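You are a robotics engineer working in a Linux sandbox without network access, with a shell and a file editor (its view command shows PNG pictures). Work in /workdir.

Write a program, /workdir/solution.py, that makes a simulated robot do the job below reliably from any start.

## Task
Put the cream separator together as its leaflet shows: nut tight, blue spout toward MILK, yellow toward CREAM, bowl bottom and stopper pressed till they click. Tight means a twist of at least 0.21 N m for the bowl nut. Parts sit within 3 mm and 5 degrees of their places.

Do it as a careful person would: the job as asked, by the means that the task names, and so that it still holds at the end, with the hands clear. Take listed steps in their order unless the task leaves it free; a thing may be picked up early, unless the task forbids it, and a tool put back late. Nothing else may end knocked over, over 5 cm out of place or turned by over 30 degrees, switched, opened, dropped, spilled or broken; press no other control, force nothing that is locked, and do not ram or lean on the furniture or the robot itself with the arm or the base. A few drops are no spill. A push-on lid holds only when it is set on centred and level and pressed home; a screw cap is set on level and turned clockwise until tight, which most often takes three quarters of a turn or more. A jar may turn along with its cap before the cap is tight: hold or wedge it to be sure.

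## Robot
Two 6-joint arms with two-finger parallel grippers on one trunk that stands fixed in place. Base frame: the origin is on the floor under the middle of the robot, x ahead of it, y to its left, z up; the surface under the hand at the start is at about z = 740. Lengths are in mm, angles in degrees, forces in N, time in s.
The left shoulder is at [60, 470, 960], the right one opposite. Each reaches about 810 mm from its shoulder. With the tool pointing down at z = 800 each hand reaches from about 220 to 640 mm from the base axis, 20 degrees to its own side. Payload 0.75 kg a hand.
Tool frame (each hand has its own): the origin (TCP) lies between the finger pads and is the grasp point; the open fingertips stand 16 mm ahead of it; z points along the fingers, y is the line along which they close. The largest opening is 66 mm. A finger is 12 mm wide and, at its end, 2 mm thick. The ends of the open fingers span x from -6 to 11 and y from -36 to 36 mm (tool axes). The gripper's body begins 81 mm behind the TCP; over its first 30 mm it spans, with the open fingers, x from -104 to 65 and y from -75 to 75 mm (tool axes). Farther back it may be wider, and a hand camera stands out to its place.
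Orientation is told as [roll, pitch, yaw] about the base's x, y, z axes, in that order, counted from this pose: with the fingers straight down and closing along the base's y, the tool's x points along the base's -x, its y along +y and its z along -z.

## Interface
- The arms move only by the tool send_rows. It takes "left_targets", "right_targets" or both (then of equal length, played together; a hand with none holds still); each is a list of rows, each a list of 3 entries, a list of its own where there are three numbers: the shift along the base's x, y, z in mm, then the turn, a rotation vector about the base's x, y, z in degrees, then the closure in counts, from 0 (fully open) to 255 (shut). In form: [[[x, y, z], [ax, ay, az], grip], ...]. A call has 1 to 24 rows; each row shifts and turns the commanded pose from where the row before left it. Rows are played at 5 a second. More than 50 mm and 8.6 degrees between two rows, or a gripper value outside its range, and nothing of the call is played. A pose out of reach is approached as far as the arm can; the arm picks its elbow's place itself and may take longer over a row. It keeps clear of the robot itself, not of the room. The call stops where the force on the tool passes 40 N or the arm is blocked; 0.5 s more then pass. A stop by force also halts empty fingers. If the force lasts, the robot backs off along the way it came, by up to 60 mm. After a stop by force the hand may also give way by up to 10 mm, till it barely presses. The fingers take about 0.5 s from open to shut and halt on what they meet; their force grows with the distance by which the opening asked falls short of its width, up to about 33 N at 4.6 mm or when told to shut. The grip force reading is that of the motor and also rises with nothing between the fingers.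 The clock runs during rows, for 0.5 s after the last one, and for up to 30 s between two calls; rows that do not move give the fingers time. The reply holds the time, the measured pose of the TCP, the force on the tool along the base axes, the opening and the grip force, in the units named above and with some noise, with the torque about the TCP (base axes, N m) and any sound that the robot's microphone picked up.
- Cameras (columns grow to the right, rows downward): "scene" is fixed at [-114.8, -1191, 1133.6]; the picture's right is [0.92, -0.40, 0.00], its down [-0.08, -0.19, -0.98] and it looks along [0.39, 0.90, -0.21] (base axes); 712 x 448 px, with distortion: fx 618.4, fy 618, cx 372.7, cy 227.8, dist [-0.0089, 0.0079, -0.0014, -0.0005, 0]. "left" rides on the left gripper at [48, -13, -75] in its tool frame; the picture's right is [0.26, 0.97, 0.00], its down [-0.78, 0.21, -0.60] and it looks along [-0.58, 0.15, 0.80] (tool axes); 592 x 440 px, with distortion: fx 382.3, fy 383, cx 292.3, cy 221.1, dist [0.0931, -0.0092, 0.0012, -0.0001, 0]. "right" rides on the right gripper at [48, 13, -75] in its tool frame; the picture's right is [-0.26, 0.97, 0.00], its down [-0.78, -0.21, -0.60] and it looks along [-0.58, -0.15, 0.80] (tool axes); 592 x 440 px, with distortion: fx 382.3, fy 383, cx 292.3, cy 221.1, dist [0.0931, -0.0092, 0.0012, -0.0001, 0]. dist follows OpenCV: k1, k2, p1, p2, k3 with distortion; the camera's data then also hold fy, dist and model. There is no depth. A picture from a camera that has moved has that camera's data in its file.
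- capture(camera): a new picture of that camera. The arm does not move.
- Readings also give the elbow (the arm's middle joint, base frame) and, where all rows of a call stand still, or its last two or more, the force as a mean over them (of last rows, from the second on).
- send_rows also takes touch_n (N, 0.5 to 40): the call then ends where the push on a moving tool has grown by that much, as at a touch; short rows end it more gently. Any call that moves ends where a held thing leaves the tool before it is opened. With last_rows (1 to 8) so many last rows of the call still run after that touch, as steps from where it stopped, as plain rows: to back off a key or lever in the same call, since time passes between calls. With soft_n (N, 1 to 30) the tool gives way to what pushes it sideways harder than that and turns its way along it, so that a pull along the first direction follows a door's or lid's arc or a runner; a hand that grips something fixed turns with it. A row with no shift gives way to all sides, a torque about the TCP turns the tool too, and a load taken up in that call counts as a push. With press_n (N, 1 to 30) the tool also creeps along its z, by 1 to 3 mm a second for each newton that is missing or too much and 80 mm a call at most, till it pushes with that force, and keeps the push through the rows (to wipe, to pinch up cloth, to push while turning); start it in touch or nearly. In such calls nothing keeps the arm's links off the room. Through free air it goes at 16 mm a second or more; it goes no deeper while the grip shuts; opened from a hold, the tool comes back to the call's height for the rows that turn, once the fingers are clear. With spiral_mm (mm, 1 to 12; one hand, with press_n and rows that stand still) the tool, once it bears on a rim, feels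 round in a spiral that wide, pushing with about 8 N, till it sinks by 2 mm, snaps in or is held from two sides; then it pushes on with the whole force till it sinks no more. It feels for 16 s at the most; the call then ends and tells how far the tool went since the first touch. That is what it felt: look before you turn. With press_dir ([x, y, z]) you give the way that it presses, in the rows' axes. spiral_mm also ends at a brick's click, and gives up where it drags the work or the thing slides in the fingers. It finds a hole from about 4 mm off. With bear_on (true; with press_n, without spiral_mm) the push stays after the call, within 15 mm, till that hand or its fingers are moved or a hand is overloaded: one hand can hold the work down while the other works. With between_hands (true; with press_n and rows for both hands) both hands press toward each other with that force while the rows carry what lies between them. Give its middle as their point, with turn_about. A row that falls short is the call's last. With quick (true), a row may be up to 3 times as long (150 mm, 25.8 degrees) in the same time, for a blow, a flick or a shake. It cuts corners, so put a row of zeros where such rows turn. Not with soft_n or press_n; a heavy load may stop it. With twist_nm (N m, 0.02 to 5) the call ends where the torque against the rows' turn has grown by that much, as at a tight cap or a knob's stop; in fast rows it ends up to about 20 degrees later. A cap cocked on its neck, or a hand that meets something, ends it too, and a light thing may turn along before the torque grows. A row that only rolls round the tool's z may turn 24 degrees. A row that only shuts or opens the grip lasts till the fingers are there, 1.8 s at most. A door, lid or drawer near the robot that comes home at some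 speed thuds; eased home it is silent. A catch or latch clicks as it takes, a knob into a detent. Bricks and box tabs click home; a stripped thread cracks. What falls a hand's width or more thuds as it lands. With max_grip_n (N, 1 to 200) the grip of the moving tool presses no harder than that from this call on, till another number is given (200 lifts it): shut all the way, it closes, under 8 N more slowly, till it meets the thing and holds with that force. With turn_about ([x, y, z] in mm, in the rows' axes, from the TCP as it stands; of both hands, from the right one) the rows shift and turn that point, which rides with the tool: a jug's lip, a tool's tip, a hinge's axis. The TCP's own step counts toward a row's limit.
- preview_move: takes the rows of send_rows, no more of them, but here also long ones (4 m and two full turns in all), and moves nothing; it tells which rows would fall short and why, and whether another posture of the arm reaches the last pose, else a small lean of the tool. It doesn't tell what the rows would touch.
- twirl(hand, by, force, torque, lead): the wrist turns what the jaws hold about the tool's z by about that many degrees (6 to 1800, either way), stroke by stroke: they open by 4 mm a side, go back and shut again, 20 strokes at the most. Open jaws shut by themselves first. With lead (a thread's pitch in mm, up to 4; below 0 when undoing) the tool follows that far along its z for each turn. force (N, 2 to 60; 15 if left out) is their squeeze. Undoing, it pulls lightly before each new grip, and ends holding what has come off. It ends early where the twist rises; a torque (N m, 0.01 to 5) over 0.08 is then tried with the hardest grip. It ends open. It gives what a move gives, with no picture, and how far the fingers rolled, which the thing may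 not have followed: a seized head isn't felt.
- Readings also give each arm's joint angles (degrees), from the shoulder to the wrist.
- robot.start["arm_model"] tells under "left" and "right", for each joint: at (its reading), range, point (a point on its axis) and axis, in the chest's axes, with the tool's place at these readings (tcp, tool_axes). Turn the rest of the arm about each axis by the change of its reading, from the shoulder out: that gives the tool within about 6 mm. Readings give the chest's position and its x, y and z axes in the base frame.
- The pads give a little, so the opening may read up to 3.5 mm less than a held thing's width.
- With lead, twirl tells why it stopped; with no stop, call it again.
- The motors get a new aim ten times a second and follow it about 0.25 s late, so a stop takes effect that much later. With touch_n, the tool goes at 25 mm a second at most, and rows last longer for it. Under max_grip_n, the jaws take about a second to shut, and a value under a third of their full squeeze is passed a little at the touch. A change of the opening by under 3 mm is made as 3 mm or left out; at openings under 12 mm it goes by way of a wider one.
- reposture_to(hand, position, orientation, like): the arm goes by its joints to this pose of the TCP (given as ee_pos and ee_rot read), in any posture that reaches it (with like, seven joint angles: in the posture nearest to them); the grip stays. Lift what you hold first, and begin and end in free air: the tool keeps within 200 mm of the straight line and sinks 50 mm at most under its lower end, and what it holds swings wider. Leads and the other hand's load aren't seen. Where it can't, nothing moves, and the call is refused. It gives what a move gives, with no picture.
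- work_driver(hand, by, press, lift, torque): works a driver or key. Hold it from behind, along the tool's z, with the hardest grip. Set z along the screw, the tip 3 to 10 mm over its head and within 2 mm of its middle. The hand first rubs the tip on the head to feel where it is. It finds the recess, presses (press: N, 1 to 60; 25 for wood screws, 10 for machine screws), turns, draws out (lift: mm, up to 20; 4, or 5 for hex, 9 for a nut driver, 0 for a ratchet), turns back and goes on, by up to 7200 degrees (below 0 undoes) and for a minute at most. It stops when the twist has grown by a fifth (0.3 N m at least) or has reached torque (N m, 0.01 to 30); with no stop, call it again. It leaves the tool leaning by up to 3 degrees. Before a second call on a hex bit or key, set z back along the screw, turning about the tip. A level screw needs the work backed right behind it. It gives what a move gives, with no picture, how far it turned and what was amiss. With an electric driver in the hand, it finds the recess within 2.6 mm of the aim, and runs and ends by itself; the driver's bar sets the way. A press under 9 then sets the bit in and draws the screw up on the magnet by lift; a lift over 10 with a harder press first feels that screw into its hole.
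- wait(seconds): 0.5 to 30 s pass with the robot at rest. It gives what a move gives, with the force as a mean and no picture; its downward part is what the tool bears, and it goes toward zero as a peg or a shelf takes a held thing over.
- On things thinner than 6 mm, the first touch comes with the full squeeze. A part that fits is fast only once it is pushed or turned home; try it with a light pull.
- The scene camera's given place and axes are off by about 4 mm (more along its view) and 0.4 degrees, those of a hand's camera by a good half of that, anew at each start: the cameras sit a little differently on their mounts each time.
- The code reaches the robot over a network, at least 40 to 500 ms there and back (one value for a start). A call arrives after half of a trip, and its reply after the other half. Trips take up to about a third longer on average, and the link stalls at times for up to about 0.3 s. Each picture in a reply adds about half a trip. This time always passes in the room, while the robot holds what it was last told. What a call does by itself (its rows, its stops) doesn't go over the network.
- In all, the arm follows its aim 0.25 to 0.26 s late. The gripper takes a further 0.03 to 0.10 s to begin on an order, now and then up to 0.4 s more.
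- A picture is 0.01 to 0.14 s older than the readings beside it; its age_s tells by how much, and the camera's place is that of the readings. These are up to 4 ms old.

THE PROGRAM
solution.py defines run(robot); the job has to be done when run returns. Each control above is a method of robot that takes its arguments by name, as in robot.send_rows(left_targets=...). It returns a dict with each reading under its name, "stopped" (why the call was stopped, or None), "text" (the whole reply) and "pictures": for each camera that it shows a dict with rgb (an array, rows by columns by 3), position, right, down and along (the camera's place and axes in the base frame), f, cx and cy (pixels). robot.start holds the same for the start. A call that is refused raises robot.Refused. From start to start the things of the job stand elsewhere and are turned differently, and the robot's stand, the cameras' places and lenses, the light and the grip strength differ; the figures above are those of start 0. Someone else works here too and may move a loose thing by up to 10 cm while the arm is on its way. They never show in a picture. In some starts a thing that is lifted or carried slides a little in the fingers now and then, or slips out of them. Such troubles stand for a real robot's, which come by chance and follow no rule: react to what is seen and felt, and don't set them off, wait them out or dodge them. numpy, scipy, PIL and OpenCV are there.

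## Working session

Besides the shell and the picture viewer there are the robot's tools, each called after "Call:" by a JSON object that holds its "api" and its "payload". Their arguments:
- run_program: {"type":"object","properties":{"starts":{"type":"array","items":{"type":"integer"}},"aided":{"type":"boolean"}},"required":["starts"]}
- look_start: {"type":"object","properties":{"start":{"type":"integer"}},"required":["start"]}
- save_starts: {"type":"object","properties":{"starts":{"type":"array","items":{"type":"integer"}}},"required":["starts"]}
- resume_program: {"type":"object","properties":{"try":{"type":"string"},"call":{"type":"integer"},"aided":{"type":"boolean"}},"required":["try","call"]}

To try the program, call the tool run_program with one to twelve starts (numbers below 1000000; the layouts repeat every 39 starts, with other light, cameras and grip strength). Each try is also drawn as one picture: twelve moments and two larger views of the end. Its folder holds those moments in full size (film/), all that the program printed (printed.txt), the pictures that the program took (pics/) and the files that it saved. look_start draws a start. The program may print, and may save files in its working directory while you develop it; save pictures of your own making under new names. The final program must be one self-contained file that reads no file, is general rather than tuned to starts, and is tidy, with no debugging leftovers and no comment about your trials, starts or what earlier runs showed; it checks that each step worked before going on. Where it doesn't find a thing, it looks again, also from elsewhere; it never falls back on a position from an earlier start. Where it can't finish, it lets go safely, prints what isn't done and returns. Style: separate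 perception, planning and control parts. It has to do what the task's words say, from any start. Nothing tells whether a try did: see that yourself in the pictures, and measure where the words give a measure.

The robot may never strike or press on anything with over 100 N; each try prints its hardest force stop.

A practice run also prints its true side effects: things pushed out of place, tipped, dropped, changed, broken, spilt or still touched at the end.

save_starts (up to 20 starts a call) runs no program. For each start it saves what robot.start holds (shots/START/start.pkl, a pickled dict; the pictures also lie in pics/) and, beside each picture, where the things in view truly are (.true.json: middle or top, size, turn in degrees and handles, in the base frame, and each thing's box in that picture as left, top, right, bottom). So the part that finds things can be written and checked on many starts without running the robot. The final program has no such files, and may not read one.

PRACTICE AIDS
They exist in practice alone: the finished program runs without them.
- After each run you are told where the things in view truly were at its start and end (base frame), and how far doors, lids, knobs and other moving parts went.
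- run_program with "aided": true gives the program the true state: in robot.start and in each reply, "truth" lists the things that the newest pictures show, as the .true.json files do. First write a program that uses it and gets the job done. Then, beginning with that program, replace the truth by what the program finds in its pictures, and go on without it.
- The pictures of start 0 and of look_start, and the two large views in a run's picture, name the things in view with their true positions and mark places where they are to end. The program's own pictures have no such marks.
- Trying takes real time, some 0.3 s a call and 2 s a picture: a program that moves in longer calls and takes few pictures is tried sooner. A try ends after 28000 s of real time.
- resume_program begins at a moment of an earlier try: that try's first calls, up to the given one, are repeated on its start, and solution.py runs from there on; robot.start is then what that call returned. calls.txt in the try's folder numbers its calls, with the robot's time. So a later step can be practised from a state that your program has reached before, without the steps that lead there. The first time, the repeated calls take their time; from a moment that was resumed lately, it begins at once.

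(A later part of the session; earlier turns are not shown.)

```bash
cd /workdir && cat src/25_scene.py
```

```text
# ======================================================================================
# Perception: finding the parts, and the arms' errors with them
# ======================================================================================

@dataclass(frozen=True)
class Kind:
    """How a thing is known: by its clearest circles, and by the colour along one more; each is (radius, height)."""
    count: int
    circles: tuple
    paint: tuple
    colour: object = lambda r, g, b: True
    support: float = 0.55


KINDS = {
    "base": Kind(1, ((48, 66), (50.1, 57.9), (55.9, 57.9), (11.9, 68.9)), (53, 58), lambda r, g, b: b < r),
    "bottom": Kind(1, ((35.8, 19), (37.7, 16), (43, 8), (43, 0)), (25, 19), lambda r, g, b: g > 0.7 * r),
    "ring": Kind(1, ((38.3, 9.3), (43.4, 9.3)), (41, 4.9), lambda r, g, b: g < 0.6 * r),
    "disc": Kind(4, ((32.9, 0), (13.5, 22), (10.4, 22)), (26, 6.3)),
    "hood": Kind(1, ((41.9, 33.9), (18, 65), (10.6, 65)), (31, 43.5), lambda r, g, b: g > 0.65 * r),
    "nut": Kind(1, ((15.8, 14), (6.1, 14)), (11, 14)),
    "blue": Kind(1, ((45.8, 65), (49.1, 65), (54.9, 58)), (52.5, 58), lambda r, g, b: b > 0.95 * r),
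    "yellow": Kind(1, ((45.8, 53), (49.1, 53), (54.9, 46)), (52.5, 46), lambda r, g, b: b < 0.8 * g and g > 0.65 * r),
    "chamber": Kind(1, ((55, 12.9), (27.1, 39), (25.4, 39)), (42, 13), lambda r, g, b: b > 0.45 * r),
    "float": Kind(1, ((22, 9.7), (22, 0), (5.9, 24)), (15, 9.8), lambda r, g, b: g < 0.62 * r),
    "can": Kind(1, ((64.9, 78), (62.4, 78)), (25, 16)),
    "holder": Kind(1, ((24, 22), (6.6, 22)), (15, 22), lambda r, g, b: g > 0.58 * r),
    "stopper": Kind(1, (), (9.3, 78), lambda r, g, b: r < 130, support=0.46),
}

ALL_ROUND = np.arange(0, 360, 0.75) * DEG
KNOB = 78.0
STOPPER_RESTS = ((9.5, 91.3), (17.0, 84.5))
LYING_STOPPER = Shape(edges=[[(x0 - KNOB, side * r0, 0), (x1 - KNOB, side * r1, 0)] for side in (-1, 1)
                             for r0, x0, r1, x1 in ((9.2, 87, 9.2, 68), (4, 66, 4, 21), (6, 14, 6, 4), (0, 88, 8, 88))])


def circle_points(radius, z, count=24):
    angles = np.linspace(0, 2 * np.pi, count, endpoint=False)
    return np.c_[radius * np.cos(angles), radius * np.sin(angles), np.full(count, z)]


def axis_difference(a, b):
    """The twist that nudges b's origin and axis onto a's."""
    return np.concatenate([a[..., :3, 3] - b[..., :3, 3], np.cross(b[..., :3, 2], a[..., :3, 2])], axis=-1)


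class Thing:
    """A thing at one place, with what is known of that place beforehand and the sightings of it there."""

    def __init__(self, kind, at, doubt):
        self.kind, self.shape = kind, SHAPES[kind]
        self.pose, self.anchor, self.doubt = at, at, doubt
        self.sightings = []
        self.votes = np.zeros(len(ALL_ROUND))
        self.placed = False

    @classmethod
    def on_table(cls, kind, at):
        if kind == "stopper":
            level = aimed(at, unit(at[:3, 2] * [1, 1, 0]))
            return cls(kind, pose(np.r_[at[:2, 3], TABLE + 10], level), spread(50, 3, 5, 20))
        upright = pose(np.r_[at[:2, 3], TABLE + (4.5 if kind == "ring" else 0)], aimed(at, UP))
        return cls(kind, upright, spread(50, 5, 1) if kind == "ring" else spread(50, 0.1, 0.05))

    @property
    def place(self):
        return self.pose[:3, 3]

    @property
    def evidence(self):
        return np.inf if self.placed else sum((seen.support - 0.4) * seen.share for seen in self.sightings)

    @property
    def paleness(self):
        """Blue over red: low for brass, high for steel."""
        return np.median([seen.colour[2] / seen.colour[0] for seen in self.sightings if seen.colour is not None])

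    def shown_in(self, picture):
        return any(seen.q is picture.q for seen in self.sightings)

    def orient(self, picture):
        """Turns the thing about its axis to where its blocks fit the pictures so far best."""
        poses = pose(self.place) @ turn(2, ALL_ROUND)
        points, directions = self.shape.contour(np.array([0, 0, 1e5]), 3, rims=False)
        self.votes += np.maximum(picture.agreement(points, directions, poses), 0) ** 2
        self.pose = poses[self.votes.argmax()]


def stopper_guesses(picture, plan):
    """Poses of a lying stopper whose knob would be one of the dark, colourless spots."""
    red, _, blue = cv2.split(cv2.GaussianBlur(picture.rgb, (0, 0), 1.5))
    dull = np.clip((190 - red - 2 * np.abs(red - blue)) / 70, 0, 1) * np.clip(6 * blue / (red + 1) - 1.6, 0, 1)
    dull = plan.at_height(sample(dull * picture.usable, plan.pixels), 12)
    spot, around = (cv2.GaussianBlur(dull, (0, 0), size / plan.cell) for size in (4, 14))
    points, directions = LYING_STOPPER.contour(np.zeros(3), 4)
    tries = twist_grid(steps(6, 1.5), steps(6, 1.5), about_z=np.arange(0, 360, 2.5) * DEG)
    for place in plan.peaks(spot - around, 0.15, 4):
        poses = nudged(pose(np.r_[place, TABLE + 12]), tries)
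        scores = picture.agreement(points, directions, poses)
        scores += 0.6 * sample(spot, (poses[:, :2, 3] - plan.corner) / plan.cell)
        for height, tilt in STOPPER_RESTS if scores.max() > 0.45 else ():
            knob = poses[scores.argmax()]
            knob = nudged(knob, np.r_[(knob[:3, 3] - plan.eye) * (12 - height) / plan.height, 0, 0, 0])
            yield from knob @ turn(2, steps(6, 3) * DEG) @ turn(1, tilt * DEG) @ shift(z=-KNOB)


def detect(picture, kinds, rough, known=()):
    """The things of these kinds that stand on the table in the picture, as (kind, sighting).

    With rough, the camera's pose is still some millimetres and degrees off.
    """
    plan, found = Plan(picture), []
    for kind in kinds:
        looks, shape = KINDS[kind], SHAPES[kind]
        if kind == "stopper":
            guesses, doubt, tries = stopper_guesses(picture, plan), spread(5, 8, 3, 5) if rough else spread(5, 1.5, 1.5, 5), None
        else:
            score = np.mean([plan.circle(*circle) for circle in looks.circles], axis=0)
            guesses = [Thing.on_table(kind, pose(np.r_[place, 0])).pose
                       for place in plan.peaks(score, 0.17, looks.count + 2)]
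            doubt = spread(5, 8, 3) if rough else spread(5, 5 if kind == "ring" else 1.5, 0.7)
        for guess in guesses:
            if kind != "stopper":
                ray = (guess[:3, 3] - plan.eye) / -plan.height
                tries = twist_grid(*[steps(1.5, 1.5)] * 2, steps(12 if rough else 4.5 * (kind == "ring"), 1.5))
                tries[:, :2] += tries[:, 2:3] * ray[:2]
            seen = picture.fit(shape, guess, doubt, tries, known, edges=False)
            if seen is not None and seen.support > looks.support:
                seen.colour = picture.colour(apply(seen.pose, circle_points(*looks.paint)))
                if seen.colour is not None and looks.colour(*seen.colour):
                    found.append((kind, seen))
    accepted, standing = [], list(known)
    for kind, seen in sorted(found, key=lambda f: -f[1].support - 0.002 * SHAPES[f[0]].radius):
        points, _, share = picture.contour(SHAPES[kind], seen.pose, 6, standing, edges=False)
        points = apply(seen.pose, points)
        if share > 0.4 and all(np.percentile(other.shape.distance(apply(inverse(other.pose), points)), 10) > 0
                               for other in standing):
            accepted.append((kind, seen))
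            standing.append(Thing(kind, seen.pose, None))
    return accepted


def ink_blueness(base, middle, pictures):
    """Above 0 for a blue word about this heading on the base's wall, below for a brown one, 0 if none is seen."""
    angles, heights = np.meshgrid(middle + steps(16, 0.25) * DEG, np.arange(19, 25.5, 0.25))
    word = base.place + np.dstack([50.1 * np.cos(angles), 50.1 * np.sin(angles), heights])
    outwards = np.array([np.cos(middle), np.sin(middle), 0])
    for picture in sorted(pictures, key=lambda p: -unit(p.eye[:3, 3] - word[0, 64]) @ outwards):
        if (unit(picture.eye[:3, 3] - word[0, 64]) @ outwards > 0.3
                and picture.shows(word[::5, ::8].reshape(-1, 3), [base]).mean() > 0.9):
            tones = np.log(sample(picture.rgb, picture.pixels(word)) + 5)
            red, _, blue = cv2.split(tones - cv2.blur(tones, (31, 1)))
            if np.median(tones[..., 1] - tones[..., 0]) > -0.45 and red.std() > 0.05:
                return 1 - (red * blue).sum() / (red * red).sum()
    return 0.0


def milk_heading(base, pictures):
    """The way that the label's blue word, MILK, points: square to the line of the tabs. None if it isn't seen."""
    line = heading(base.pose[:3, 0])
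    for front in (line, line + np.pi):
        inks = [ink_blueness(base, front + side * 26 * DEG, pictures) for side in (1, -1)]
        note("inks", front=front / DEG, inks=inks)
        if abs(inks[0] - inks[1]) > 0.35:
            return front + np.sign(inks[0] - inks[1]) * np.pi / 2
    return None


def find_held(picture, held):
    """Sights a part in the hand near its last pose there, or where it may have slid or swung to between the pads."""
    hand = picture.camera.model.hand_pose(picture.q)
    pads = hand @ shift(z=-6)
    slides = nudged(np.eye(4), np.vstack([twist_grid(steps(8, 1), 0, np.arange(-4, 11), 0, steps(24, 1.5) * DEG),
                                          twist_grid(0, 0, np.arange(-2, 7), steps(14, 1) * DEG, steps(9, 1.5) * DEG)]))
    poses = pads @ slides @ inverse(pads) @ held.pose
    points, directions, _ = picture.contour(held.shape, held.pose, 12, (), edges=False)
    guesses = held.pose, poses[picture.agreement(points, directions, poses).argmax()]
    found = [picture.fit(held.shape, guess, spread(3, 3, 4, 0.01), twist_grid(*[steps(reach, 0.75)] * 3), edges=False)
             for guess, reach in zip(guesses, (3, 1.5))]
    scores = [0 if seen is None else seen.support - doubt for seen, doubt in zip(found, (0, 0.03))]
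    seen = found[np.argmax(scores)]
    note("held", scores=np.array(scores), moved=seen and axis_difference(seen.pose, held.pose), draw=(picture, [(held.shape, seen.pose)] if seen else []))
    if max(scores) < 0.36:
        return None
    if held.shape.blocks and (turned := picture.turned_to_fit(held.shape, seen.pose)) is not None:
        note("held nozzle", off=difference(turned, held.pose))
        seen.relative = inverse(picture.eye) @ turned
    return seen


def find_leaflet(base, pictures):
    """The leaflet that stands behind the base, by its foot and its slanting sides."""
    at = pose(base.place + [200, 0, 0])
    for edges, tries in (([[(0, -170, 1), (0, 170, 1)]], twist_grid(steps(70, 2), about_z=steps(12, 0.5) * DEG)),
                         ([[(0, y, 1), (80, y, 158)] for y in (-210, 210)], twist_grid(y=steps(90, 2)))):
        poses = nudged(at, tries)
        contour = Shape(edges=edges).contour(np.zeros(3), 8)
        at = poses[sum(np.maximum(picture.agreement(*contour, poses), 0) ** 2 for picture in pictures).argmax()]
    return Thing("leaflet", at, None)


class Scene:
    """What stands where. Every sighting also serves to work out the arms' errors.

    Former things no longer stand where they were sighted. Odds tell, over the table, where to look for a missing one.
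    """

    FLOOR = np.diag(spread(0.2, 0.3, 0.25, 0.25) ** 2)
    GRID = twist_grid(np.arange(230, 760, 25), np.arange(-720, 460, 25), TABLE + 5)[:, :3]

    def __init__(self, cameras):
        self.cameras = cameras
        self.things = []
        self.former = []
        self.fixtures = []
        self.in_hand = None
        self.odds = np.ones(len(self.GRID))

    def all_of(self, kind):
        return [thing for thing in self.things if thing.kind == kind]

    def loose(self, kind):
        return [thing for thing in self.all_of(kind) if not thing.placed]

    def remove(self, thing):
        if thing in self.things:
            self.things.remove(thing)
            self.former.append(thing)

    def add_loose(self, thing):
        thing.anchor, thing.doubt = thing.pose, spread(3, 3, 5)
        self.things.append(thing)

    def suspect(self, place):
        """Something has gone astray near this place."""
        distance = np.linalg.norm((self.GRID - place)[:, :2], axis=1)
        self.odds += 4 * np.exp(-(distance / 110) ** 2) + 0.5 * np.exp(-distance / 200)

    def likeliest_spot(self):
        """Among or near the known things, but not under one of them."""
        outline = self.outline()
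        odds = self.odds * [np.exp(min(cv2.pointPolygonTest(outline, p[:2], True) + 30, 0) / 25) for p in self.GRID]
        for thing in self.things + self.fixtures:
            local = apply(inverse(thing.pose), self.GRID)
            covered = np.linalg.norm(local[:, :2], axis=1) < thing.shape.outline[:, 0].max(initial=0) + 10
            odds[(covered & (thing.kind != "stopper")) | (thing.shape.distance(local) < 10)] = 0
        distance = np.linalg.norm(self.GRID[:, None] - self.GRID, axis=2)
        return self.GRID[(np.exp(-(distance / 45) ** 2) @ odds).argmax()]

    def outline(self):
        """The hull of all places where things have stood."""
        return cv2.convexHull(np.array([thing.place[:2] for thing in self.things + self.former], np.float32))

    def rule_out(self, spot):
        self.odds *= 1 - 0.7 * np.exp(-(np.linalg.norm(self.GRID - spot, axis=1) / 60) ** 2)

    def _expected(self, kind):
        return KINDS[kind].count - (kind == self.in_hand)

    def missing(self):
        return [kind for kind in KINDS if len(self.all_of(kind)) < self._expected(kind)]

    def _keep_best(self):
        self.things = [thing for kind in KINDS
                       for thing in sorted(self.all_of(kind), key=lambda t: -t.evidence)[:self._expected(kind)]]

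    def _take_in(self, picture, kinds, rough=False):
        """Adds the things of these kinds that the picture shows."""
        known = [thing for thing in self.things if thing.placed or thing.kind not in kinds]
        for kind, seen in detect(picture, kinds, rough, known):
            near = [thing for thing in self.loose(kind)
                    if np.linalg.norm((thing.place - seen.pose[:3, 3])[:2]) < (45 if rough else 10)]
            if not near:
                near.append(Thing.on_table(kind, seen.pose))
                self.things += near
            if not near[0].shown_in(picture):
                near[0].sightings.append(seen)

    def _sight(self, picture, thing, held):
        """Fits a thing near where it is thought to be; None where it is out of view."""
        middle = apply(inverse(picture.eye) @ thing.pose, np.array([0, 0, thing.shape.height / 2]))
        if not (40 < middle[2] < 450 and np.hypot(*middle[:2]) < middle[2] + thing.shape.radius):
            return None
        others = [other for other in [*self.things, *held] if other is not thing
                  and np.linalg.norm(other.place - thing.place) < 350]
        seen = picture.fit(thing.shape, thing.pose, spread(3, 2, 1, 3), twist_grid(*[steps(3, 0.75)] * 2), others,
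                           edges=False)
        if seen is not None:
            seen.colour = picture.colour(apply(seen.pose, circle_points(*KINDS[thing.kind].paint)), others)
        return seen

    def _note_view(self, picture):
        """Takes from a picture which way nozzles and tabs point, and which parts of the table have been seen."""
        for thing in self.things:
            if thing.shape.blocks and thing.shown_in(picture):
                thing.orient(picture)
        near = np.linalg.norm(self.GRID - picture.eye[:3, 3], axis=1) < 480
        seen = picture.shows(self.GRID[near], self.things)
        around = np.mean([picture.shows(self.GRID[near] + off) for off in circle_points(40, 10, 8)], axis=0)
        self.odds[near] *= 1 - 0.85 * seen * around ** 4

    def survey(self, pictures):
        """Finds all things anew: first roughly, then with the arms' errors known from that."""
        for rough in (True, False):
            self.things = []
            for picture in pictures:
                self._take_in(picture, KINDS, rough)
            self._keep_best()
            self.adjust(12)
        for picture in pictures:
            self._note_view(picture)

    def update(self, picture, held=()):
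        """Sights the known things, drops those that should show in the picture but don't, and adds missing ones."""
        for thing in [thing for thing in self.things if thing.sightings or not thing.placed]:
            seen = self._sight(picture, thing, held)
            if seen is not None and seen.share > 0.15 and seen.support > KINDS[thing.kind].support - 0.07:
                thing.sightings.append(seen)
            elif seen is not None and seen.share > 0.6 and seen.support < 0.33 and not thing.placed:
                note("gone", kind=thing.kind, s=seen.support, share=seen.share, draw=(picture, [(thing.shape, thing.pose)]))
                self.remove(thing)
                self.suspect(thing.place)
        if self.missing():
            self._take_in(picture, self.missing())
            self._keep_best()
        self.adjust()
        self._note_view(picture)

    def renew(self, thing):
        """The thing, moved to its last sighting if the earlier ones don't agree with that."""
        seen = thing.sightings[-1]
        if np.linalg.norm(axis_difference(seen.pose, thing.pose) * [1, 1, 0, 40, 40, 0]) < 2:
            return thing
        moved = Thing(thing.kind, aimed(pose(seen.pose[:3, 3], thing.pose), seen.pose[:3, 2]), thing.doubt)
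        moved.anchor, moved.sightings, moved.votes = thing.anchor, [thing.sightings.pop()], thing.votes
        self.remove(thing)
        self.things.append(moved)
        self.adjust()
        return moved

    def adjust(self, rounds=4):
        """Fits the arms' errors and the things' poses to all sightings."""
        things = [thing for thing in self.things + self.former if thing.sightings]
        size = len(ArmModel.SPREAD)
        first = size * len(self.cameras)
        prior = 1 / np.concatenate([ArmModel.SPREAD] * len(self.cameras) + [t.doubt for t in things]) ** 2
        for done in range(rounds):
            normal = np.diag(prior)
            pull = -prior * np.concatenate([camera.model.errors for camera in self.cameras]
                                           + [axis_difference(t.pose, t.anchor) for t in things])
            for n, camera in enumerate(self.cameras):
                pairs = [(k, seen) for k, thing in enumerate(things) for seen in thing.sightings
                         if seen.camera is camera]
                if not pairs:
                    continue
                q = np.array([seen.q for _, seen in pairs])
                poses = camera.model.hand_pose(q) @ np.array([seen.in_hand for _, seen in pairs])
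                twists = camera.model.error_twists(q)
                twists[..., :3] += np.cross(twists[..., 3:], poses[:, None, :3, 3])
                for (k, seen), at, twist in zip(pairs, poses, twists):
                    miss = axis_difference(at, things[k].pose)
                    weight = seen.weight @ np.linalg.inv(3 * np.eye(6) + self.FLOOR @ seen.weight)
                    weight = weight / (1 + miss @ weight @ miss / (12 * 3.0 ** max(rounds - 5 - done, 0)))
                    rows = np.c_[twist.T, -np.eye(6)]
                    columns = np.r_[n * size:(n + 1) * size, first + 6 * k:first + 6 * k + 6]
                    normal[np.ix_(columns, columns)] += rows.T @ weight @ rows
                    pull[columns] -= rows.T @ weight @ miss
            step = np.linalg.solve(normal, pull)
            for camera, change in zip(self.cameras, step[:first].reshape(-1, size)):
                camera.model.errors += change
            for thing, change in zip(things, step[first:].reshape(-1, 6)):
                axis = thing.pose[:3, 2]
                thing.pose = nudged(thing.pose, np.r_[change[:3], change[3:] - (change[3:] @ axis) * axis])
```

```bash
cd /workdir && cat src/30_planning.py
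```

```text
# ======================================================================================
# Planning: grips, views and routes
# ======================================================================================

@dataclass(frozen=True)
class Grip:
    """How a part is taken: by its wall at a radius, or (radius 0) across its axis.

    The fingertips go down to the height tip and the fingers' middle crosses the part at the height middle.
    The hand comes in with the opening wide, finds the part to measure width, and lets go with narrow.
    It may lean by the tilts, in degrees.
    """
    radius: float
    tip: float
    middle: float
    width: float
    wide: float
    narrow: float
    tilts: tuple = (0, 5, -5, 10, -10, 15, -15, 20, -20, 25, 30, 35, 40, 45)


GRIPS = {
    "bottom": Grip(0, 42, 54, 19.8, 44, 36),
    "ring": Grip(40.85, 1.2, 3.5, 5.1, 22, 13),
    "disc": Grip(0, 15, 19, 27, 48, 38),
    "hood": Grip(0, 55.5, 60.5, 36, 56, 48),
    "nut": Grip(0, 3.5, 8.5, 31.6, 52, 44),
    "blue": Grip(47.7, 59.4, 62.7, 3.8, 22, 10),
    "yellow": Grip(47.7, 47, 50.5, 3.8, 22, 12),
    "chamber": Grip(0, 21, 30, 55.2, 66, 66),
    "float": Grip(0, 12, 18, 11.8, 32, 20),
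    "can": Grip(0, 18.5, 24, 22, 35, 30, (0, 5, -5, 10, -10, 15)),
    "stopper": Grip(0, 4.5, KNOB, 18.4, 34, 30, (40, 45, 50, 55, 60, 65, 70, 80, 90, 100, 110, 120)),
}
SPARE_GRIPS = {
    "can": [Grip(63.65, 60, 70, 2.5, 24, 14)],
    "stopper": [Grip(0, 4.5, middle, 8, wide, 20, (55, 65, 75, 90, 105, 115, 125))
                for middle, wide in ((54, 24), (34, 24), (44, 33))],
}

TURNS = np.arange(0, 360, 10) * DEG
APPROACH = 60.0


@dataclass(eq=False)
class Hold:
    """The hand's pose on a part."""
    cost: float
    hand: np.ndarray
    grip: Grip


@cache
def holds(kind):
    ways = [(grip, tilt * DEG) for grip in [GRIPS[kind], *SPARE_GRIPS.get(kind, ())] for tilt in grip.tilts]
    if kind == "stopper":
        return [Hold(abs(tilt - 50 * DEG) / (30 * DEG) if grip is GRIPS[kind] else 2 + abs(tilt - 90 * DEG) / (30 * DEG),
                     shift(z=grip.middle) @ pointing_down(0, tilt) @ turn(2, roll) @ shift(z=grip.tip), grip)
                for grip, tilt in ways for roll in (0, np.pi)]
    found = []
    for grip, tilt in ways:
        depth = (grip.middle - grip.tip - 3.0 * abs(np.sin(tilt))) / np.cos(tilt)
        for side in (1, -1) if grip.radius else (0,):
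            hand = shift(0, side * grip.radius, grip.middle) @ pointing_down(0, tilt) @ shift(z=depth)
            cost = abs(tilt) / (25 * DEG) + (tilt / (20 * DEG)) ** 2 + 6 * (grip is not GRIPS[kind])
            for angle in TURNS if SHAPES[kind].blocks else [0]:
                from_nozzle = abs(wrap(angle + side * np.pi / 2)) if SHAPES[kind].blocks else 0
                found.append(Hold(cost + min(from_nozzle / (35 * DEG), 1) ** 2, turn(2, angle) @ hand, grip))
    return found


def hold_turns(kind, at):
    """The turns about a part's axis that leave a hold the same hold, and bring the hand from above."""
    if SHAPES[kind].blocks:
        return np.eye(4)[None]
    return turn(2, TURNS if at[2, 2] > 0.5 else heading(at[2, :2]) + np.pi + steps(25, 5) * DEG)


@cache
def hand_points(opening):
    """Points over the fingers, the camera and the gripper's body, and the room that each needs about it."""
    levels = np.array([0, 0.04, 0.08, 0.13, 0.2, 0.3, 0.4, 0.55, 0.7, 0.85, 1, 1.25])[:, None, None]
    fingers = np.concatenate([tip + (root - tip) * levels for tip, root in finger_corners(opening)])
    fingers = np.concatenate([fingers, (fingers + np.roll(fingers, 1, axis=1)) / 2]).reshape(-1, 3)
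    rail = twist_grid([-27, -5, 17], np.linspace(-69, 69, 8), [-94, -116])[:, :3]
    housing = twist_grid(np.linspace(-101, -45, 4), [-17, 0, 17], [-114, -132, -148])[:, :3]
    camera = twist_grid([35, 50], [-14, 0, 14], -99)[:, :3]
    wrist = twist_grid(z=[-145, -168, -192, -216])[:, :3]
    groups = fingers, rail, housing, camera, wrist
    return np.vstack(groups), np.repeat([0.0, 8, 8, 14, 44], [len(group) for group in groups])


@cache
def part_points(kind):
    shape = SHAPES[kind]
    points = [circle_points(r, z, int(8 + r / 3)) for r, z in shape.outline[:-1]]
    points += [twist_grid(np.linspace(*block[:2], 4), block[2:4], block[4:6])[:, :3] for block in shape.blocks]
    return np.vstack(points)


def resting(kind, at):
    """The pose in which a part rests on the table when it is set down from this one."""
    if kind != "stopper":
        return pose(np.r_[at[:2, 3], TABLE], aimed(at, UP))
    if at[2, 3] < TABLE + 20 and abs(at[2, 2]) < 0.2:
        return at
    return pose(np.r_[at[:2, 3], TABLE + 10.5], aimed(at, unit(at[:3, 2] * [1, 1, 0] + [1e-6, 0, 0])))


def strain(model, q):
    """The cost of postures: high near a joint's end and with the forearm rolled, infinite out of reach."""
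    room = model.room(q) / DEG
    cost = np.maximum(1 - room / 22, 0) ** 2 * 3 + np.nan_to_num(q[..., 3] / (75 * DEG)) ** 2
    return np.where(room > 4, cost + np.nan_to_num(q[..., 5] / (200 * DEG)) ** 2, np.inf)


def cheapest(costs, extra):
    """The index and total of the least cost, where extra(index) is worked out only while it can matter."""
    best, least = None, np.inf
    for index in np.argsort(costs):
        if costs[index] >= least:
            break
        total = costs[index] + extra(index)
        if total < least:
            best, least = index, total
    return best, least


def squeeze(gap, least, ample):
    """The cost of passing something by this gap."""
    return np.inf if gap < least else 3 * max(1 - (gap - least) / (ample - least), 0) ** 2


def closely(gap):
    """What a gap counts as where the fingers are meant to come close."""
    return np.minimum(5.5 + 4 * gap, gap + 8)


@dataclass(eq=False)
class Goal:
    """Where a part is to go, from how far above it comes down, and by how much it is turned clockwise there."""
    pose: np.ndarray
    above: float
    sweep: float = 0.0


@dataclass
class Carry:
    """One arm's way to take a part to a goal: the hand's poses on the part as it lies and as it ends."""
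    cost: float
    side: str
    grip: Grip
    pick: np.ndarray
    place: np.ndarray


class Planner:
    """Plans among a set of things. A load is a held part's kind and its pose in the hand frame."""

    def __init__(self, cameras, things):
        self.cameras = cameras
        self.things = list(things)
        self.ends = {}

    def changed(self, without=(), added=()):
        return Planner(self.cameras, [thing for thing in self.things if thing not in without] + list(added))

    def gaps(self, side, q, opening, load=None, close=()):
        """For each posture, the least distance of arm and load from anything. The close things may come nearer."""
        model = self.cameras[side].model
        points, needs = hand_points(round(opening))
        if load is not None:
            carried = apply(load[1], part_points(load[0]))
            points, needs = np.vstack([points, carried]), np.r_[needs, np.zeros(len(carried))]
        forearm = apply(model.frames(q)[3], twist_grid(z=-np.arange(40, 280, 40))[:, :3])
        points = np.concatenate([apply(model.hand_pose(q), points), forearm], axis=1)
        needs = np.r_[needs, np.full(forearm.shape[1], 40.0)]
        x, y, z = np.moveaxis(points, -1, 0)
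        gaps = np.minimum(closely(z - TABLE) if close else z - TABLE, np.maximum(x - 175, z - 836))
        gaps = np.minimum(gaps, np.maximum(np.hypot(x - model.shoulder[0], np.abs(y) - abs(model.shoulder[1])) - 95,
                                           z - 1010))
        for thing in self.things:
            middle = apply(thing.pose, np.array([0, 0, thing.shape.height / 2]))
            reach = np.hypot(thing.shape.radius, thing.shape.height / 2) + 40 + needs
            near = ((points - middle) ** 2).sum(axis=-1) < reach ** 2
            if near.any():
                distance = thing.shape.distance(apply(inverse(thing.pose), points[near]))
                gaps[near] = np.minimum(gaps[near], closely(distance) if thing in close else distance)
        return (gaps - needs).min(axis=1)

    def _best_turn(self, side, part, hands, costs, moves, opening, close):
        """The cheapest of these poses of the hand on a part, where the hand also makes the moves from it."""
        model = self.cameras[side].model
        q = model.joints(np.stack([move(part @ hands) for move in moves], axis=1))
        smooth = np.abs(np.diff(q, axis=1)).max(axis=(1, 2)) < 60 * DEG
        costs = np.where(smooth, costs + strain(model, q).max(axis=1), np.inf)
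        index, cost = cheapest(costs, lambda k: squeeze(self.gaps(side, q[k], opening, close=close).min(), 4, 9))
        return (None if index is None else hands[index]), cost

    def _skewed(self, stopper, grip):
        """Turns of a hold on a lying stopper's stem, and their costs: the closing fingers swing it square to them."""
        middle = shift(*apply(stopper.pose, grip.middle * UP))
        turns, costs = [], []
        for skew in steps(45, 15) * DEG:
            swung = middle @ turn(2, skew * np.array([0.5, 1])) @ inverse(middle) @ stopper.pose
            points = apply(swung, part_points("stopper"))
            if not skew or all(other.shape.distance(apply(inverse(other.pose), points)).min() > 3
                               for other in self.things if other is not stopper):
                turns.append(inverse(stopper.pose) @ swung[1] @ hold_turns("stopper", stopper.pose))
                costs.append(np.full(len(turns[-1]), abs(skew) / (30 * DEG)))
        return np.concatenate(turns), np.concatenate(costs)

    def pick(self, side, thing, hold):
        turns, costs = hold_turns(thing.kind, thing.pose), 0
        if thing.kind == "stopper" and hold.grip.wide > 3.5 * hold.grip.width:
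            turns, costs = self._skewed(thing, hold.grip)
        moves = [lambda hand: shift(z=20) @ hand] + [lambda hand, back=back: hand @ shift(z=-back)
                                                     for back in (0, 15, 35, APPROACH)]
        close = [thing] + [other for other in self.things if other.kind == "rest" and thing.kind == "ring"
                           or other.placed and thing.place[2] > TABLE + 40]
        return self._best_turn(side, thing.pose, turns @ hold.hand, costs, moves, hold.grip.wide, close)

    def place(self, side, kind, goal, hold):
        moves = [lambda hand, up=up: shift(z=up * goal.above) @ hand for up in (1, 0.6, 0.3, 0)]
        turned = goal.pose @ turn(2, -goal.sweep / 2) @ inverse(goal.pose)
        moves += [lambda hand: turned @ hand @ shift(z=-20), lambda hand: turned @ turned @ hand @ shift(z=-45)]
        moves += [lambda hand: turned @ turned @ hand] if goal.sweep else []
        close = [thing for thing in self.things if thing.placed] + [Thing(kind, goal.pose, None)]
        return self._best_turn(side, goal.pose, hold_turns(kind, goal.pose) @ hold.hand, 0, moves, hold.grip.narrow, close)

    def carry(self, thing, goal, sides=HANDS):
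        """The best way for one arm to take the thing to the goal, or None."""
        options = list(itertools.product(sides, holds(thing.kind)))
        rest = self.changed(without=[thing])
        if thing not in self.things:
            self.things.append(thing)
        plan = {thing: lambda side, hold: self.pick(side, thing, hold),
                goal: lambda side, hold: rest.place(side, thing.kind, goal, hold)}
        carries = {}

        def extra(index):
            side, hold = options[index]
            for end in sorted(plan, key=lambda end: (end, side, hold) not in self.ends):
                if (end, side, hold) not in self.ends:
                    self.ends[end, side, hold] = plan[end](side, hold)
                if self.ends[end, side, hold][0] is None:
                    return np.inf
            (pick, pick_cost), (place, place_cost) = (self.ends[end, side, hold] for end in plan)
            carries[index] = Carry(hold.cost + pick_cost + place_cost, side, hold.grip, pick, place)
            return pick_cost + place_cost

        return carries.get(cheapest([hold.cost for _, hold in options], extra)[0])

    def pick_cost(self, thing):
        """The cost of the best way to take the thing at all."""
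        options = list(itertools.product(HANDS, holds(thing.kind)))
        return cheapest([hold.cost for _, hold in options], lambda k: self.pick(options[k][0], thing, options[k][1])[1])[1]

    def free_spots(self, thing, area):
        """Poses in which the thing could be set down within the area's outline, well clear of all else."""
        x, y = (np.arange(low, high, 30.0) for low, high in zip(area.min(axis=(0, 1)), area.max(axis=(0, 1))))
        places = [np.r_[p, TABLE] for p in itertools.product(x, y) if cv2.pointPolygonTest(area, p, False) > 0]
        lying = resting(thing.kind, thing.pose)
        centred = shift(*-apply(lying, thing.shape.height / 2 * UP)[:2], -TABLE) @ lying
        turns = TURNS[::3] if thing.shape.blocks or thing.kind == "stopper" else np.zeros(1)
        spots = (np.array([pose(place) for place in places])[:, None] @ turn(2, turns) @ centred).reshape(-1, 4, 4)
        points, room = apply(spots, part_points(thing.kind)), np.full(len(spots), np.inf)
        for other in self.things:
            if other is not thing:
                room = np.minimum(room, other.shape.distance(apply(inverse(other.pose), points)).min(axis=1))
        return spots[room > 22], room[room > 22]

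    def _ease(self, side, kind, poses):
        """A quick guess, with nothing in the way, at the cost of taking hold of a part at each of these poses."""
        model = self.cameras[side].model
        hands = np.array([hold.hand for hold in holds(kind)])
        costs = np.array([hold.cost for hold in holds(kind)])
        if kind == "stopper":
            poses = poses @ turn(2, np.arctan2(poses[:, 2, 1], poses[:, 2, 0]) + np.pi)
        elif SHAPES[kind].blocks:
            hands, costs = hands[::7], costs[::7]
        else:
            hands, costs = (turn(2, TURNS[::3])[:, None] @ hands).reshape(-1, 4, 4), np.tile(costs, len(TURNS[::3]))
        return (strain(model, model.joints(poses[:, None] @ hands @ shift(z=-APPROACH))) + costs).min(axis=1)

    def relay(self, thing, goal, area, later):
        """The best spot to set a thing down, from where it can go to the goal by the later planner.

        Returns the cost of both ways, the spot and the carry to it; or None.
        """
        spots, room = self.changed(added=later.things).free_spots(thing, area)
        ease = {side: self._ease(side, thing.kind, spots) for side in HANDS}
        first = {side: self._ease(side, thing.kind, thing.pose[None])[0] for side in HANDS}
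        second = {side: self._ease(side, thing.kind, goal.pose[None])[0] if thing.kind != "stopper" else 0
                  for side in HANDS}
        guess = (np.min([ease[side] + first[side] for side in HANDS], axis=0)
                 + np.min([ease[side] + second[side] for side in HANDS], axis=0)
                 + 2 * np.maximum(1 - room / 90, 0) + np.linalg.norm(spots[:, :3, 3] - thing.place, axis=1) / 600)
        later, found = later.changed(without=[thing]), []
        for attempt in range(14):
            index = guess.argmin()
            if not np.isfinite(guess[index]) or (found and attempt > 3):
                break
            spot, moved = Goal(spots[index], 35), Thing(thing.kind, spots[index], None)
            guess += 2.5 * np.exp(-(np.linalg.norm((spots - spot.pose)[:, :3] * [40, 40, 40, 1], axis=(1, 2)) / 70) ** 2)
            onward = later.carry(moved, goal)
            later.things.remove(moved)
            there = onward and self.carry(thing, spot)
            if there:
                found.append((there.cost + onward.cost, spot, there))
        return min(found, key=lambda option: option[0], default=None)

    def refuge(self, side, held, in_hand, grip, area):
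        """A spot where a held thing can be set down as it is held, and the hand's pose on it there."""
        hold = Hold(0, inverse(in_hand), grip)
        spots, room = self.free_spots(held, area)
        places = {}

        def extra(index):
            places[index], cost = self.place(side, held.kind, Goal(spots[index], 35), hold)
            return cost

        index, _ = cheapest(np.linalg.norm(spots[:, :3, 3] - held.place, axis=1) / 100 - np.minimum(room, 60) / 20, extra)
        if index is None:
            raise Trouble("there is no spot to set the part down")
        return Goal(spots[index], 35), places[index]

    def stroke(self, nut):
        """The side, the hand's pose on the nut and the clockwise sweep from it of the best stroke for screwing."""
        options = []
        for side, hold in itertools.product(HANDS, holds("nut")):
            model, hands = self.cameras[side].model, turn(2, -np.r_[TURNS, TURNS]) @ hold.hand
            q = model.joints(nut.pose @ hands)
            costs = np.maximum(strain(model, q), strain(model, model.joints(nut.pose @ hands @ shift(z=-45))))
            costs[1:] += np.where(np.abs(np.diff(q, axis=0)).max(axis=1) < 25 * DEG, 0, np.inf)
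            options += [(hold.cost + costs[k:k + count + 1].max() + 20 / count, side, hands[k], TURNS[count],
                         q[k:k + count + 1:2]) for k in range(len(TURNS)) for count in (18, 14, 10, 6)]
        close = [thing for thing in self.things if thing.placed]
        index, _ = cheapest([option[0] for option in options], lambda k: squeeze(
            self.gaps(options[k][1], options[k][4], GRIPS["nut"].narrow, close=close).min(), 4, 9))
        if index is None:
            raise Trouble("no arm can turn the nut")
        return options[index][1:4]

    def poke(self, top, yaws=TURNS):
        """The side and the pose in which the shut fingers' lowest edge presses on a point from above."""
        options = []
        for side, tilt in itertools.product(HANDS, np.arange(0, 45, 5) * DEG):
            model = self.cameras[side].model
            hands = pose(top) @ pointing_down(yaws, tilt) @ shift(x=-4.0 * (tilt > 0))
            q = model.joints(np.stack([hands, shift(z=35) @ hands], axis=1))
            options += zip(strain(model, q).max(axis=1) + (tilt / (15 * DEG)) ** 2, [side] * len(q), hands, q)
        close = [thing for thing in self.things if thing.placed]
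        index, _ = cheapest([option[0] for option in options],
                            lambda k: squeeze(self.gaps(options[k][1], options[k][3], 0, close=close).min(), 2, 7))
        if index is None:
            raise Trouble("no arm can press there")
        return options[index][1:3]

    def route(self, side, start, end, opening, load=None):
        """Postures that lead from start to end clear of everything: the shortest way through a net of postures."""
        model, ends = self.cameras[side].model, np.array([start, end])
        hands, tight = model.hand_pose(ends), self.gaps(side, ends, opening, load)

        def margins(q):
            away = np.linalg.norm(model.hand_pose(q)[:, None, :3, 3] - hands[:, :3, 3], axis=2)
            return self.gaps(side, q, opening, load) - np.minimum((tight + 0.25 * away - 2).min(axis=1), 24)

        scatter = np.random.default_rng(0)
        vias = np.vstack([
            [self._raised(model, hand, lift, tuck) for hand in hands for lift in (30, 70, 130) for tuck in (1, 0.8)],
            start + (end - start) * scatter.uniform(-0.1, 1.1, (250, 1))
            + scatter.normal([0, -10, -5, 0, 0, 0], [10, 20, 20, 5, 20, 5], (250, 6)) * DEG])
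        vias = vias[model.room(vias) > 4 * DEG]
        nodes = np.vstack([ends, vias[margins(vias) > 0]])
        ways = (nodes[:, None] - nodes) * [3, 3, 2, 1, 1, 0.7]
        costs, checked = np.linalg.norm(ways, axis=2) + 0.2, set()
        while len(checked) < 1500:
            onward, path = dijkstra(costs, indices=1, return_predecessors=True)[1], [0]
            while path[-1] != 1 and onward[0] >= 0:
                path.append(onward[path[-1]])
            legs = [leg for leg in zip(path, path[1:]) if leg not in checked]
            if not legs:
                break
            for a, b in legs:
                q = np.linspace(nodes[a], nodes[b], int(np.abs(ways[a, b]).max() / (4 * DEG)) + 2)
                costs[a, b] = costs[b, a] = costs[a, b] + 4 * squeeze(margins(q).min(), -10, 0)
                checked |= {(a, b), (b, a)}
        if legs or path[-1] != 1:
            raise Trouble(f"the {side} arm has no clear way")
        return nodes[path[1:]]

    @staticmethod
    def _raised(model, hand, lift, tuck):
        """The posture with the hand raised, and drawn in as far as asked or needed."""
        wrist = apply(hand, np.array([0, 0, -model.tool - FINGERTIPS[2, 3]])) - model.shoulder
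        height = wrist[2] + lift
        out = np.hypot(*wrist[:2])
        farthest = np.sqrt(max(max(np.linalg.norm(wrist), 575) ** 2 - height ** 2, 0))
        scale = min(max(tuck, min(270 / out, 1)), farthest / out)
        return model.joints(shift(*(wrist[:2] * (scale - 1)), height - wrist[2]) @ hand)

    def view(self, postures, point, distance, shun=(), side_on=UP):
        """The side and posture for a good look at a point, from the arms' postures; not from near the shunned places."""
        options = []
        for side, start in postures.items():
            camera = self.cameras[side]
            lens = camera.mount[:3, 3]
            ray = unit([-10, 0, 0] - lens)
            facing = inverse(aimed(np.eye(4), -ray))
            slants = np.array([np.eye(4)] + [turn(2, a) @ turn(1, s * DEG) for a in TURNS[::4] for s in (15, 30, 50)])
            frames = (pose(point) @ slants @ shift(z=distance))[:, None] @ turn(2, TURNS[::2])
            frames = frames.reshape(-1, 4, 4)
            q = camera.model.joints(frames @ facing @ pose(-lens))
            costs = strain(camera.model, q) + 12 * (1 - frames[:, :3, 2] @ side_on) + 0.3 * np.abs(q - start).sum(axis=1)
            for place in shun:
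                costs += 3 * np.exp(-((frames[:, :3, 3] - place) ** 2).sum(axis=1) / 90 ** 2)
            options += [(cost, side, posture, frame[:3, 3]) for cost, posture, frame in zip(costs, q, frames)
                        if np.isfinite(cost)]
        patch = point + np.vstack([circle_points(25, 0, 8), np.zeros(3)])

        def extra(index):
            _, side, q, eye = options[index]
            hidden = np.zeros(len(patch), bool)
            for thing in self.things:
                local = inverse(thing.pose)
                if 20 < np.linalg.norm((thing.place - point)[:2]) < 200:
                    hidden |= thing.shape.hides(apply(local, patch), apply(local, eye))
            return 5 * hidden.mean() + squeeze(self.gaps(side, q[None], 66)[0], 15, 30)

        index, _ = cheapest([option[0] for option in options], extra)
        return None if index is None else options[index][1:3]
```

```bash
cd /workdir && sed -n 1,330p src/60_skills.py
```

```text
# ======================================================================================
# Control: moving about and looking
# ======================================================================================

class Explorer:
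    """Both arms with their cameras, and what they know of the table. One arm works at a time."""

    SURVEY = {"right": ((330, -520), (570, -500), (570, -290), (330, -310), (330, -100), (570, -90)),
              "left": ((330, 260), (600, 300), (540, 170), (570, 0), (330, 50))}

    def __init__(self, robot):
        self.link = Link(robot)
        self.arms = {side: Arm(self.link, side) for side in HANDS}
        self.cameras = {side: Camera(arm.model, robot.start["pictures"][side], arm.read_pose())
                        for side, arm in self.arms.items()}
        self.scene = Scene(list(self.cameras.values()))
        self.side = "left"
        self.load = None

    @property
    def arm(self):
        return self.arms[self.side]

    @property
    def planner(self):
        return Planner(self.cameras, self.scene.things + self.scene.fixtures)

    def travel(self, q):
        arm = self.arm
        arm.refresh()
        if np.isnan(q).any():
            raise Trouble(f"the {self.side} arm can't reach there")
        arm.swing(self.planner.route(self.side, arm.q, q, arm.opening, self.load))

    def go_to(self, hand):
        self.travel(self.arm.model.joints(hand))

    def park(self):
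        shoulder = self.arm.model.shoulder
        outwards = 15 * DEG * np.sign(shoulder[1])
        self.go_to(pose(shoulder + [250, 250 * outwards, 10], pointing_down(outwards)))

    def use(self, side):
        """Takes the other arm out of the way first."""
        if side != self.side:
            self.park()
            self.side = side

    def picture(self):
        data = self.link.call("capture", camera=self.side)["pictures"][self.side]
        return Picture.read(self.cameras[self.side], data, self.arm.opening)

    def look(self):
        picture = self.picture()
        self.scene.update(picture)
        return picture

    def go_see(self, point, distance, sides=HANDS, shun=(), side_on=UP):
        """Takes a camera to where it shows the point; False if there is no such place."""
        postures = {side: self.arms[side].q for side in sides}
        view = self.planner.view(postures, point, distance, shun, side_on)
        if view is not None:
            self.use(view[0])
            self.travel(view[1])
        return view is not None

    def survey(self):
        """Looks over the table, which also calibrates cameras and arms. Returns the pictures."""
        self.scene.fixtures = [Thing("leaflet", shift(600, y, TABLE), None) for y in (-430, 0, 430)]
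        pictures = []
        for side, spots in self.SURVEY.items():
            own = [self.picture() for spot in spots if self.go_see(np.r_[spot, TABLE], 310, [side])]
            self.cameras[side].find_mount(own)
            pictures += own
        self.scene.survey(pictures)
        return pictures

    def search(self, kinds, views):
        """Looks from place after place until no thing of these kinds is missing. Returns the pictures."""
        pictures = []
        for done in range(views):
            if not set(kinds) & set(self.scene.missing()):
                break
            spot = self.scene.likeliest_spot()
            note("search", missing=self.scene.missing(), spot=spot)
            if self.go_see(spot, (270, 220)[done % 2], shun=[picture.eye[:3, 3] for picture in pictures]):
                pictures.append(self.look())
                note("searched", missing=self.scene.missing(), draw=(pictures[-1], [(t.shape, t.pose) for t in self.scene.things if t.shown_in(pictures[-1])]))
            self.scene.rule_out(spot)
        return pictures


# ======================================================================================
# Control: taking, lowering and letting go
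# ======================================================================================

class Handler(Explorer):
    """Handles parts. The load is the held part's kind and its pose in the hand frame."""

    def __init__(self, robot):
        super().__init__(robot)
        self.grip = None
        self.clear_height = 0.0

    @property
    def load_pose(self):
        return self.arm.pose @ self.load[1]

    @property
    def foot(self):
        return self.load[1][:3, 3]

    @property
    def height(self):
        return self.load_pose[2, 3] - TABLE

    def hand_for(self, at):
        return at @ inverse(self.load[1])

    def _set_load(self, load):
        self.load, self.scene.in_hand = load, load and load[0]

    def _feels_load(self):
        return -4 < self.arm.opening - self.grip.width < 2.5 and self.arm.opening > 0.25 * self.grip.width

    def take(self, thing, carry):
        self.use(carry.side)
        arm = self.arm
        self.go_to(thing.pose @ carry.pick @ shift(z=-APPROACH))
        thing = self._sight_before_grip(thing)
        arm.set_opening(carry.grip.wide)
        arm.line(thing.pose @ carry.pick @ shift(z=-24))
        thing = self._sight_before_grip(thing, sure=True)
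        goal = thing.pose @ carry.pick
        for back in (12, 5):
            arm.line(goal @ shift(z=-back))
        arm.settle(goal, across=1.3)
        note("at grip", miss=difference(arm.pose, goal))
        self.scene.remove(thing)
        self.grip = carry.grip
        self._set_load((thing.kind, inverse(arm.pose) @ thing.pose))
        under = [other.place[2] + other.shape.height - 11 for other in self.scene.things
                 if other.placed and np.linalg.norm((other.place - thing.place)[:2]) < 60]
        self.clear_height = max([thing.place[2], *under]) + 25 - TABLE
        arm.set_opening(0)
        note("closed", miss=difference(arm.pose, goal), opening=arm.opening, width=carry.grip.width, f=arm.force)
        if not self._feels_load():
            raise Trouble(f"the fingers closed to {arm.opening:.1f} mm")
        self._set_load((thing.kind, inverse(carry.place) if thing.kind == "stopper" else inverse(arm.pose) @ thing.pose))
        self.lift_clear()
        self.inspect()

    def _sight_before_grip(self, thing, sure=False):
        picture = self.look()
        note("before grip", there=thing in self.scene.things, fresh=thing.shown_in(picture), s=thing.sightings[-1].support, share=thing.sightings[-1].share, off=axis_difference(thing.sightings[-1].pose, thing.pose), votes=thing.votes.max(), draw=(picture, [(thing.shape, thing.pose)]))
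        if thing.shown_in(picture):
            return self.scene.renew(thing)
        if not sure or thing not in self.scene.things:
            self.scene.remove(thing)
            self.scene.suspect(thing.place)
            raise Trouble("the part isn't where it was")
        return thing

    def inspect(self):
        """Finds how the load lies in the hand, and refines the scene with the same picture. False if it isn't seen."""
        picture, (kind, in_hand) = self.picture(), self.load
        if not self._feels_load():
            raise Trouble("the part has left the fingers")
        seen = find_held(picture, Thing(kind, self.arm.model.hand_pose(picture.q) @ in_hand, None))
        if seen:
            self._set_load((kind, seen.in_hand))
            self.scene.update(picture, [Thing(kind, seen.pose, None)])
        return bool(seen)

    def sink(self, at, step=8.0):
        """Lowers the load to a pose, or until something bears it. Returns how far above that it stays."""
        tries = 0
        while tries < 2 and (above := self.load_pose[2, 3] - at[2, 3]) > 0.7:
            self.arm.line(self.hand_for(shift(z=max(above - step, 0) - 1) @ at), step=4, free=False)
            note("in", miss=difference(self.load_pose, at), f=self.arm.force)
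            tries = tries + 1 if above - (self.load_pose[2, 3] - at[2, 3]) < 1 else 0
        return self.load_pose[2, 3] - at[2, 3]

    def lift_clear(self):
        """Draws the load straight up, off what it stood on."""
        at, way = self.load_pose, self.clear_height - self.height
        for z in np.linspace(0, way, int(way // 27) + 2)[1:] if way > 3 else ():
            self.arm.line(self.hand_for(shift(z=z) @ at), step=9, free=False)

    def let_go(self):
        arm = self.arm
        arm.relax()
        arm.set_opening(self.grip.narrow)
        self._set_load(None)
        self.back_off()

    def back_off(self):
        arm = self.arm
        hand = arm.pose
        for back in (8, 20, 45):
            arm.line(hand @ shift(z=-back))
        arm.set_opening(arm.FULL_OPENING)

    def set_down(self, spot, place):
        """Sets the load on the table, with the hand about at the pose place on it."""
        kind, hand = self.load[0], spot.pose @ place

        def aim():
            return spot.pose if SHAPES[kind].blocks else aimed(pose(spot.pose[:3, 3], hand @ self.load[1]), spot.pose[:3, 2])

        self.go_to(self.hand_for(shift(z=spot.above) @ aim()))
        self.clear_height = self.height
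        self.inspect()
        self.arm.line(self.hand_for(shift(z=14) @ aim()))
        self.arm.line(self.hand_for(shift(z=5) @ aim()))
        if self.sink(aim()) > 4:
            raise Trouble("something lies where the part was to be set down")
        thing = Thing.on_table(kind, self.load_pose)
        thing.pose = aimed(self.load_pose, thing.pose[:3, 2])
        self.let_go()
        self.scene.things.append(thing)
        if not thing.shown_in(self.look()):
            self.scene.remove(thing)
            self.scene.suspect(thing.place)

    def press(self, point, forces, lowest=-np.inf):
        """Pushes a point of the hand frame down harder and harder until it clicks; False if it doesn't."""
        arm = self.arm
        self.link.heard.clear()
        for force in forces:
            arm.push(-force * UP, point)
            note("push", F=force, z=apply(arm.pose, point)[2] - TABLE, f=arm.force)
            if self.link.clicked or arm.force[2] > 33 or apply(arm.pose, point)[2] < lowest:
                break
        arm.relax()
        return self.link.clicked


# ======================================================================================
# Control: the assembly
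# ======================================================================================

class Assembler(Handler):
    """Works through the leaflet's steps."""

    PITCH = 1.8
    TIGHT = 0.21
    PUSHES = (8, 14, 19, 23, 27, 31, 35, 39)

    def __init__(self, robot):
        super().__init__(robot)
        self.base = self.milk = self.area = None
        self.topmost = None
        self.has_clicked = False
        self.attempt = 0

    # ---------------------------------------------------------------- finding out

    def prepare(self):
        pictures = self.survey()
        pictures += self.search(["base"], 8)
        if not self.scene.all_of("base"):
            raise Trouble("the separator's base isn't to be seen")
        self.base = self.scene.all_of("base")[0]
        self.base.placed = True
        self.scene.fixtures = [find_leaflet(self.base, pictures)]
        pictures += self.search(KINDS, 14)
        self.scene.fixtures += [Thing("rest", pose(np.r_[ring.place[:2], TABLE]), None)
                                for ring in self.scene.all_of("ring")]
        self.area = self.scene.outline()
        for around in np.array([180, 140, 220, 90, 270, 0]) * DEG:
            self.milk = milk_heading(self.base, pictures)
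            if self.milk is not None:
                return
            if self.go_see(self.base.place + 25 * UP, 210, side_on=unit(np.array([np.cos(around), np.sin(around), 0.9]))):
                pictures.append(self.look())
        raise Trouble("the label on the base can't be read")

    def candidates(self, step):
        """The loose things that would do for a step."""
        loose = self.scene.loose(step.kind)
        if step.kind != "disc" or not loose:
            return loose
        if "disc" in self.scene.missing():
            brass = [disc for disc in loose if disc.paleness < 0.35]
        else:
            brass = [min(loose, key=lambda disc: disc.paleness)]
        return [disc for disc in loose if (disc in brass) == ("brass" in step.name)]

    def on_stack(self, kind):
        return [thing for thing in self.scene.all_of(kind) if thing.placed][-1]

    def seat(self, step, give=0.0):
        """The pose of a step's part at home on the part that it fits onto, and by give nearer the base's axis."""
        off = (self.on_stack(step.onto).place - self.base.place)[:2]
        return shift(*unit(off) * max(np.linalg.norm(off) - give, 0)) @ seat_of(step, self.base, self.milk)

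    # ---------------------------------------------------------------- fetching

    def fetch(self, step):
        """Takes a step's part so that it can go to its seat, if need be by way of a spot on the table."""
        goal = goal_of(step, self.base, self.milk)
        for hop in range(4):
            self.search([step.kind], 14)
            planner, things = self.planner, self.candidates(step)
            if not things:
                raise Trouble("the part isn't to be seen")
            carry, thing = min(((planner.carry(thing, goal), thing) for thing in things),
                               key=lambda option: option[0].cost if option[0] else np.inf)
            direct = carry.cost if carry else np.inf
            relay = direct > 3.5 + 2 * hop and planner.relay(thing, goal, self.area, planner)
            note("plan", direct=direct, relay=relay and relay[0], side=carry and carry.side, tilt=carry and np.arccos(-carry.place[2, 2]) / DEG)
            if relay and relay[0] + 2 < direct:
                self.move(thing, *relay[1:])
            elif carry:
                self.take(thing, carry)
                return goal, carry
            else:
                break
        raise Trouble("no arm can bring the part to its place")

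    def move(self, thing, spot, carry):
        note("move", kind=thing.kind, start=thing.place, to=spot.pose[:3, 3], side=carry.side, cost=carry.cost)
        self.take(thing, carry)
        self.set_down(spot, carry.place)

    def planner_before(self, step):
        """A planner for the table as it will be when a step is due."""
```

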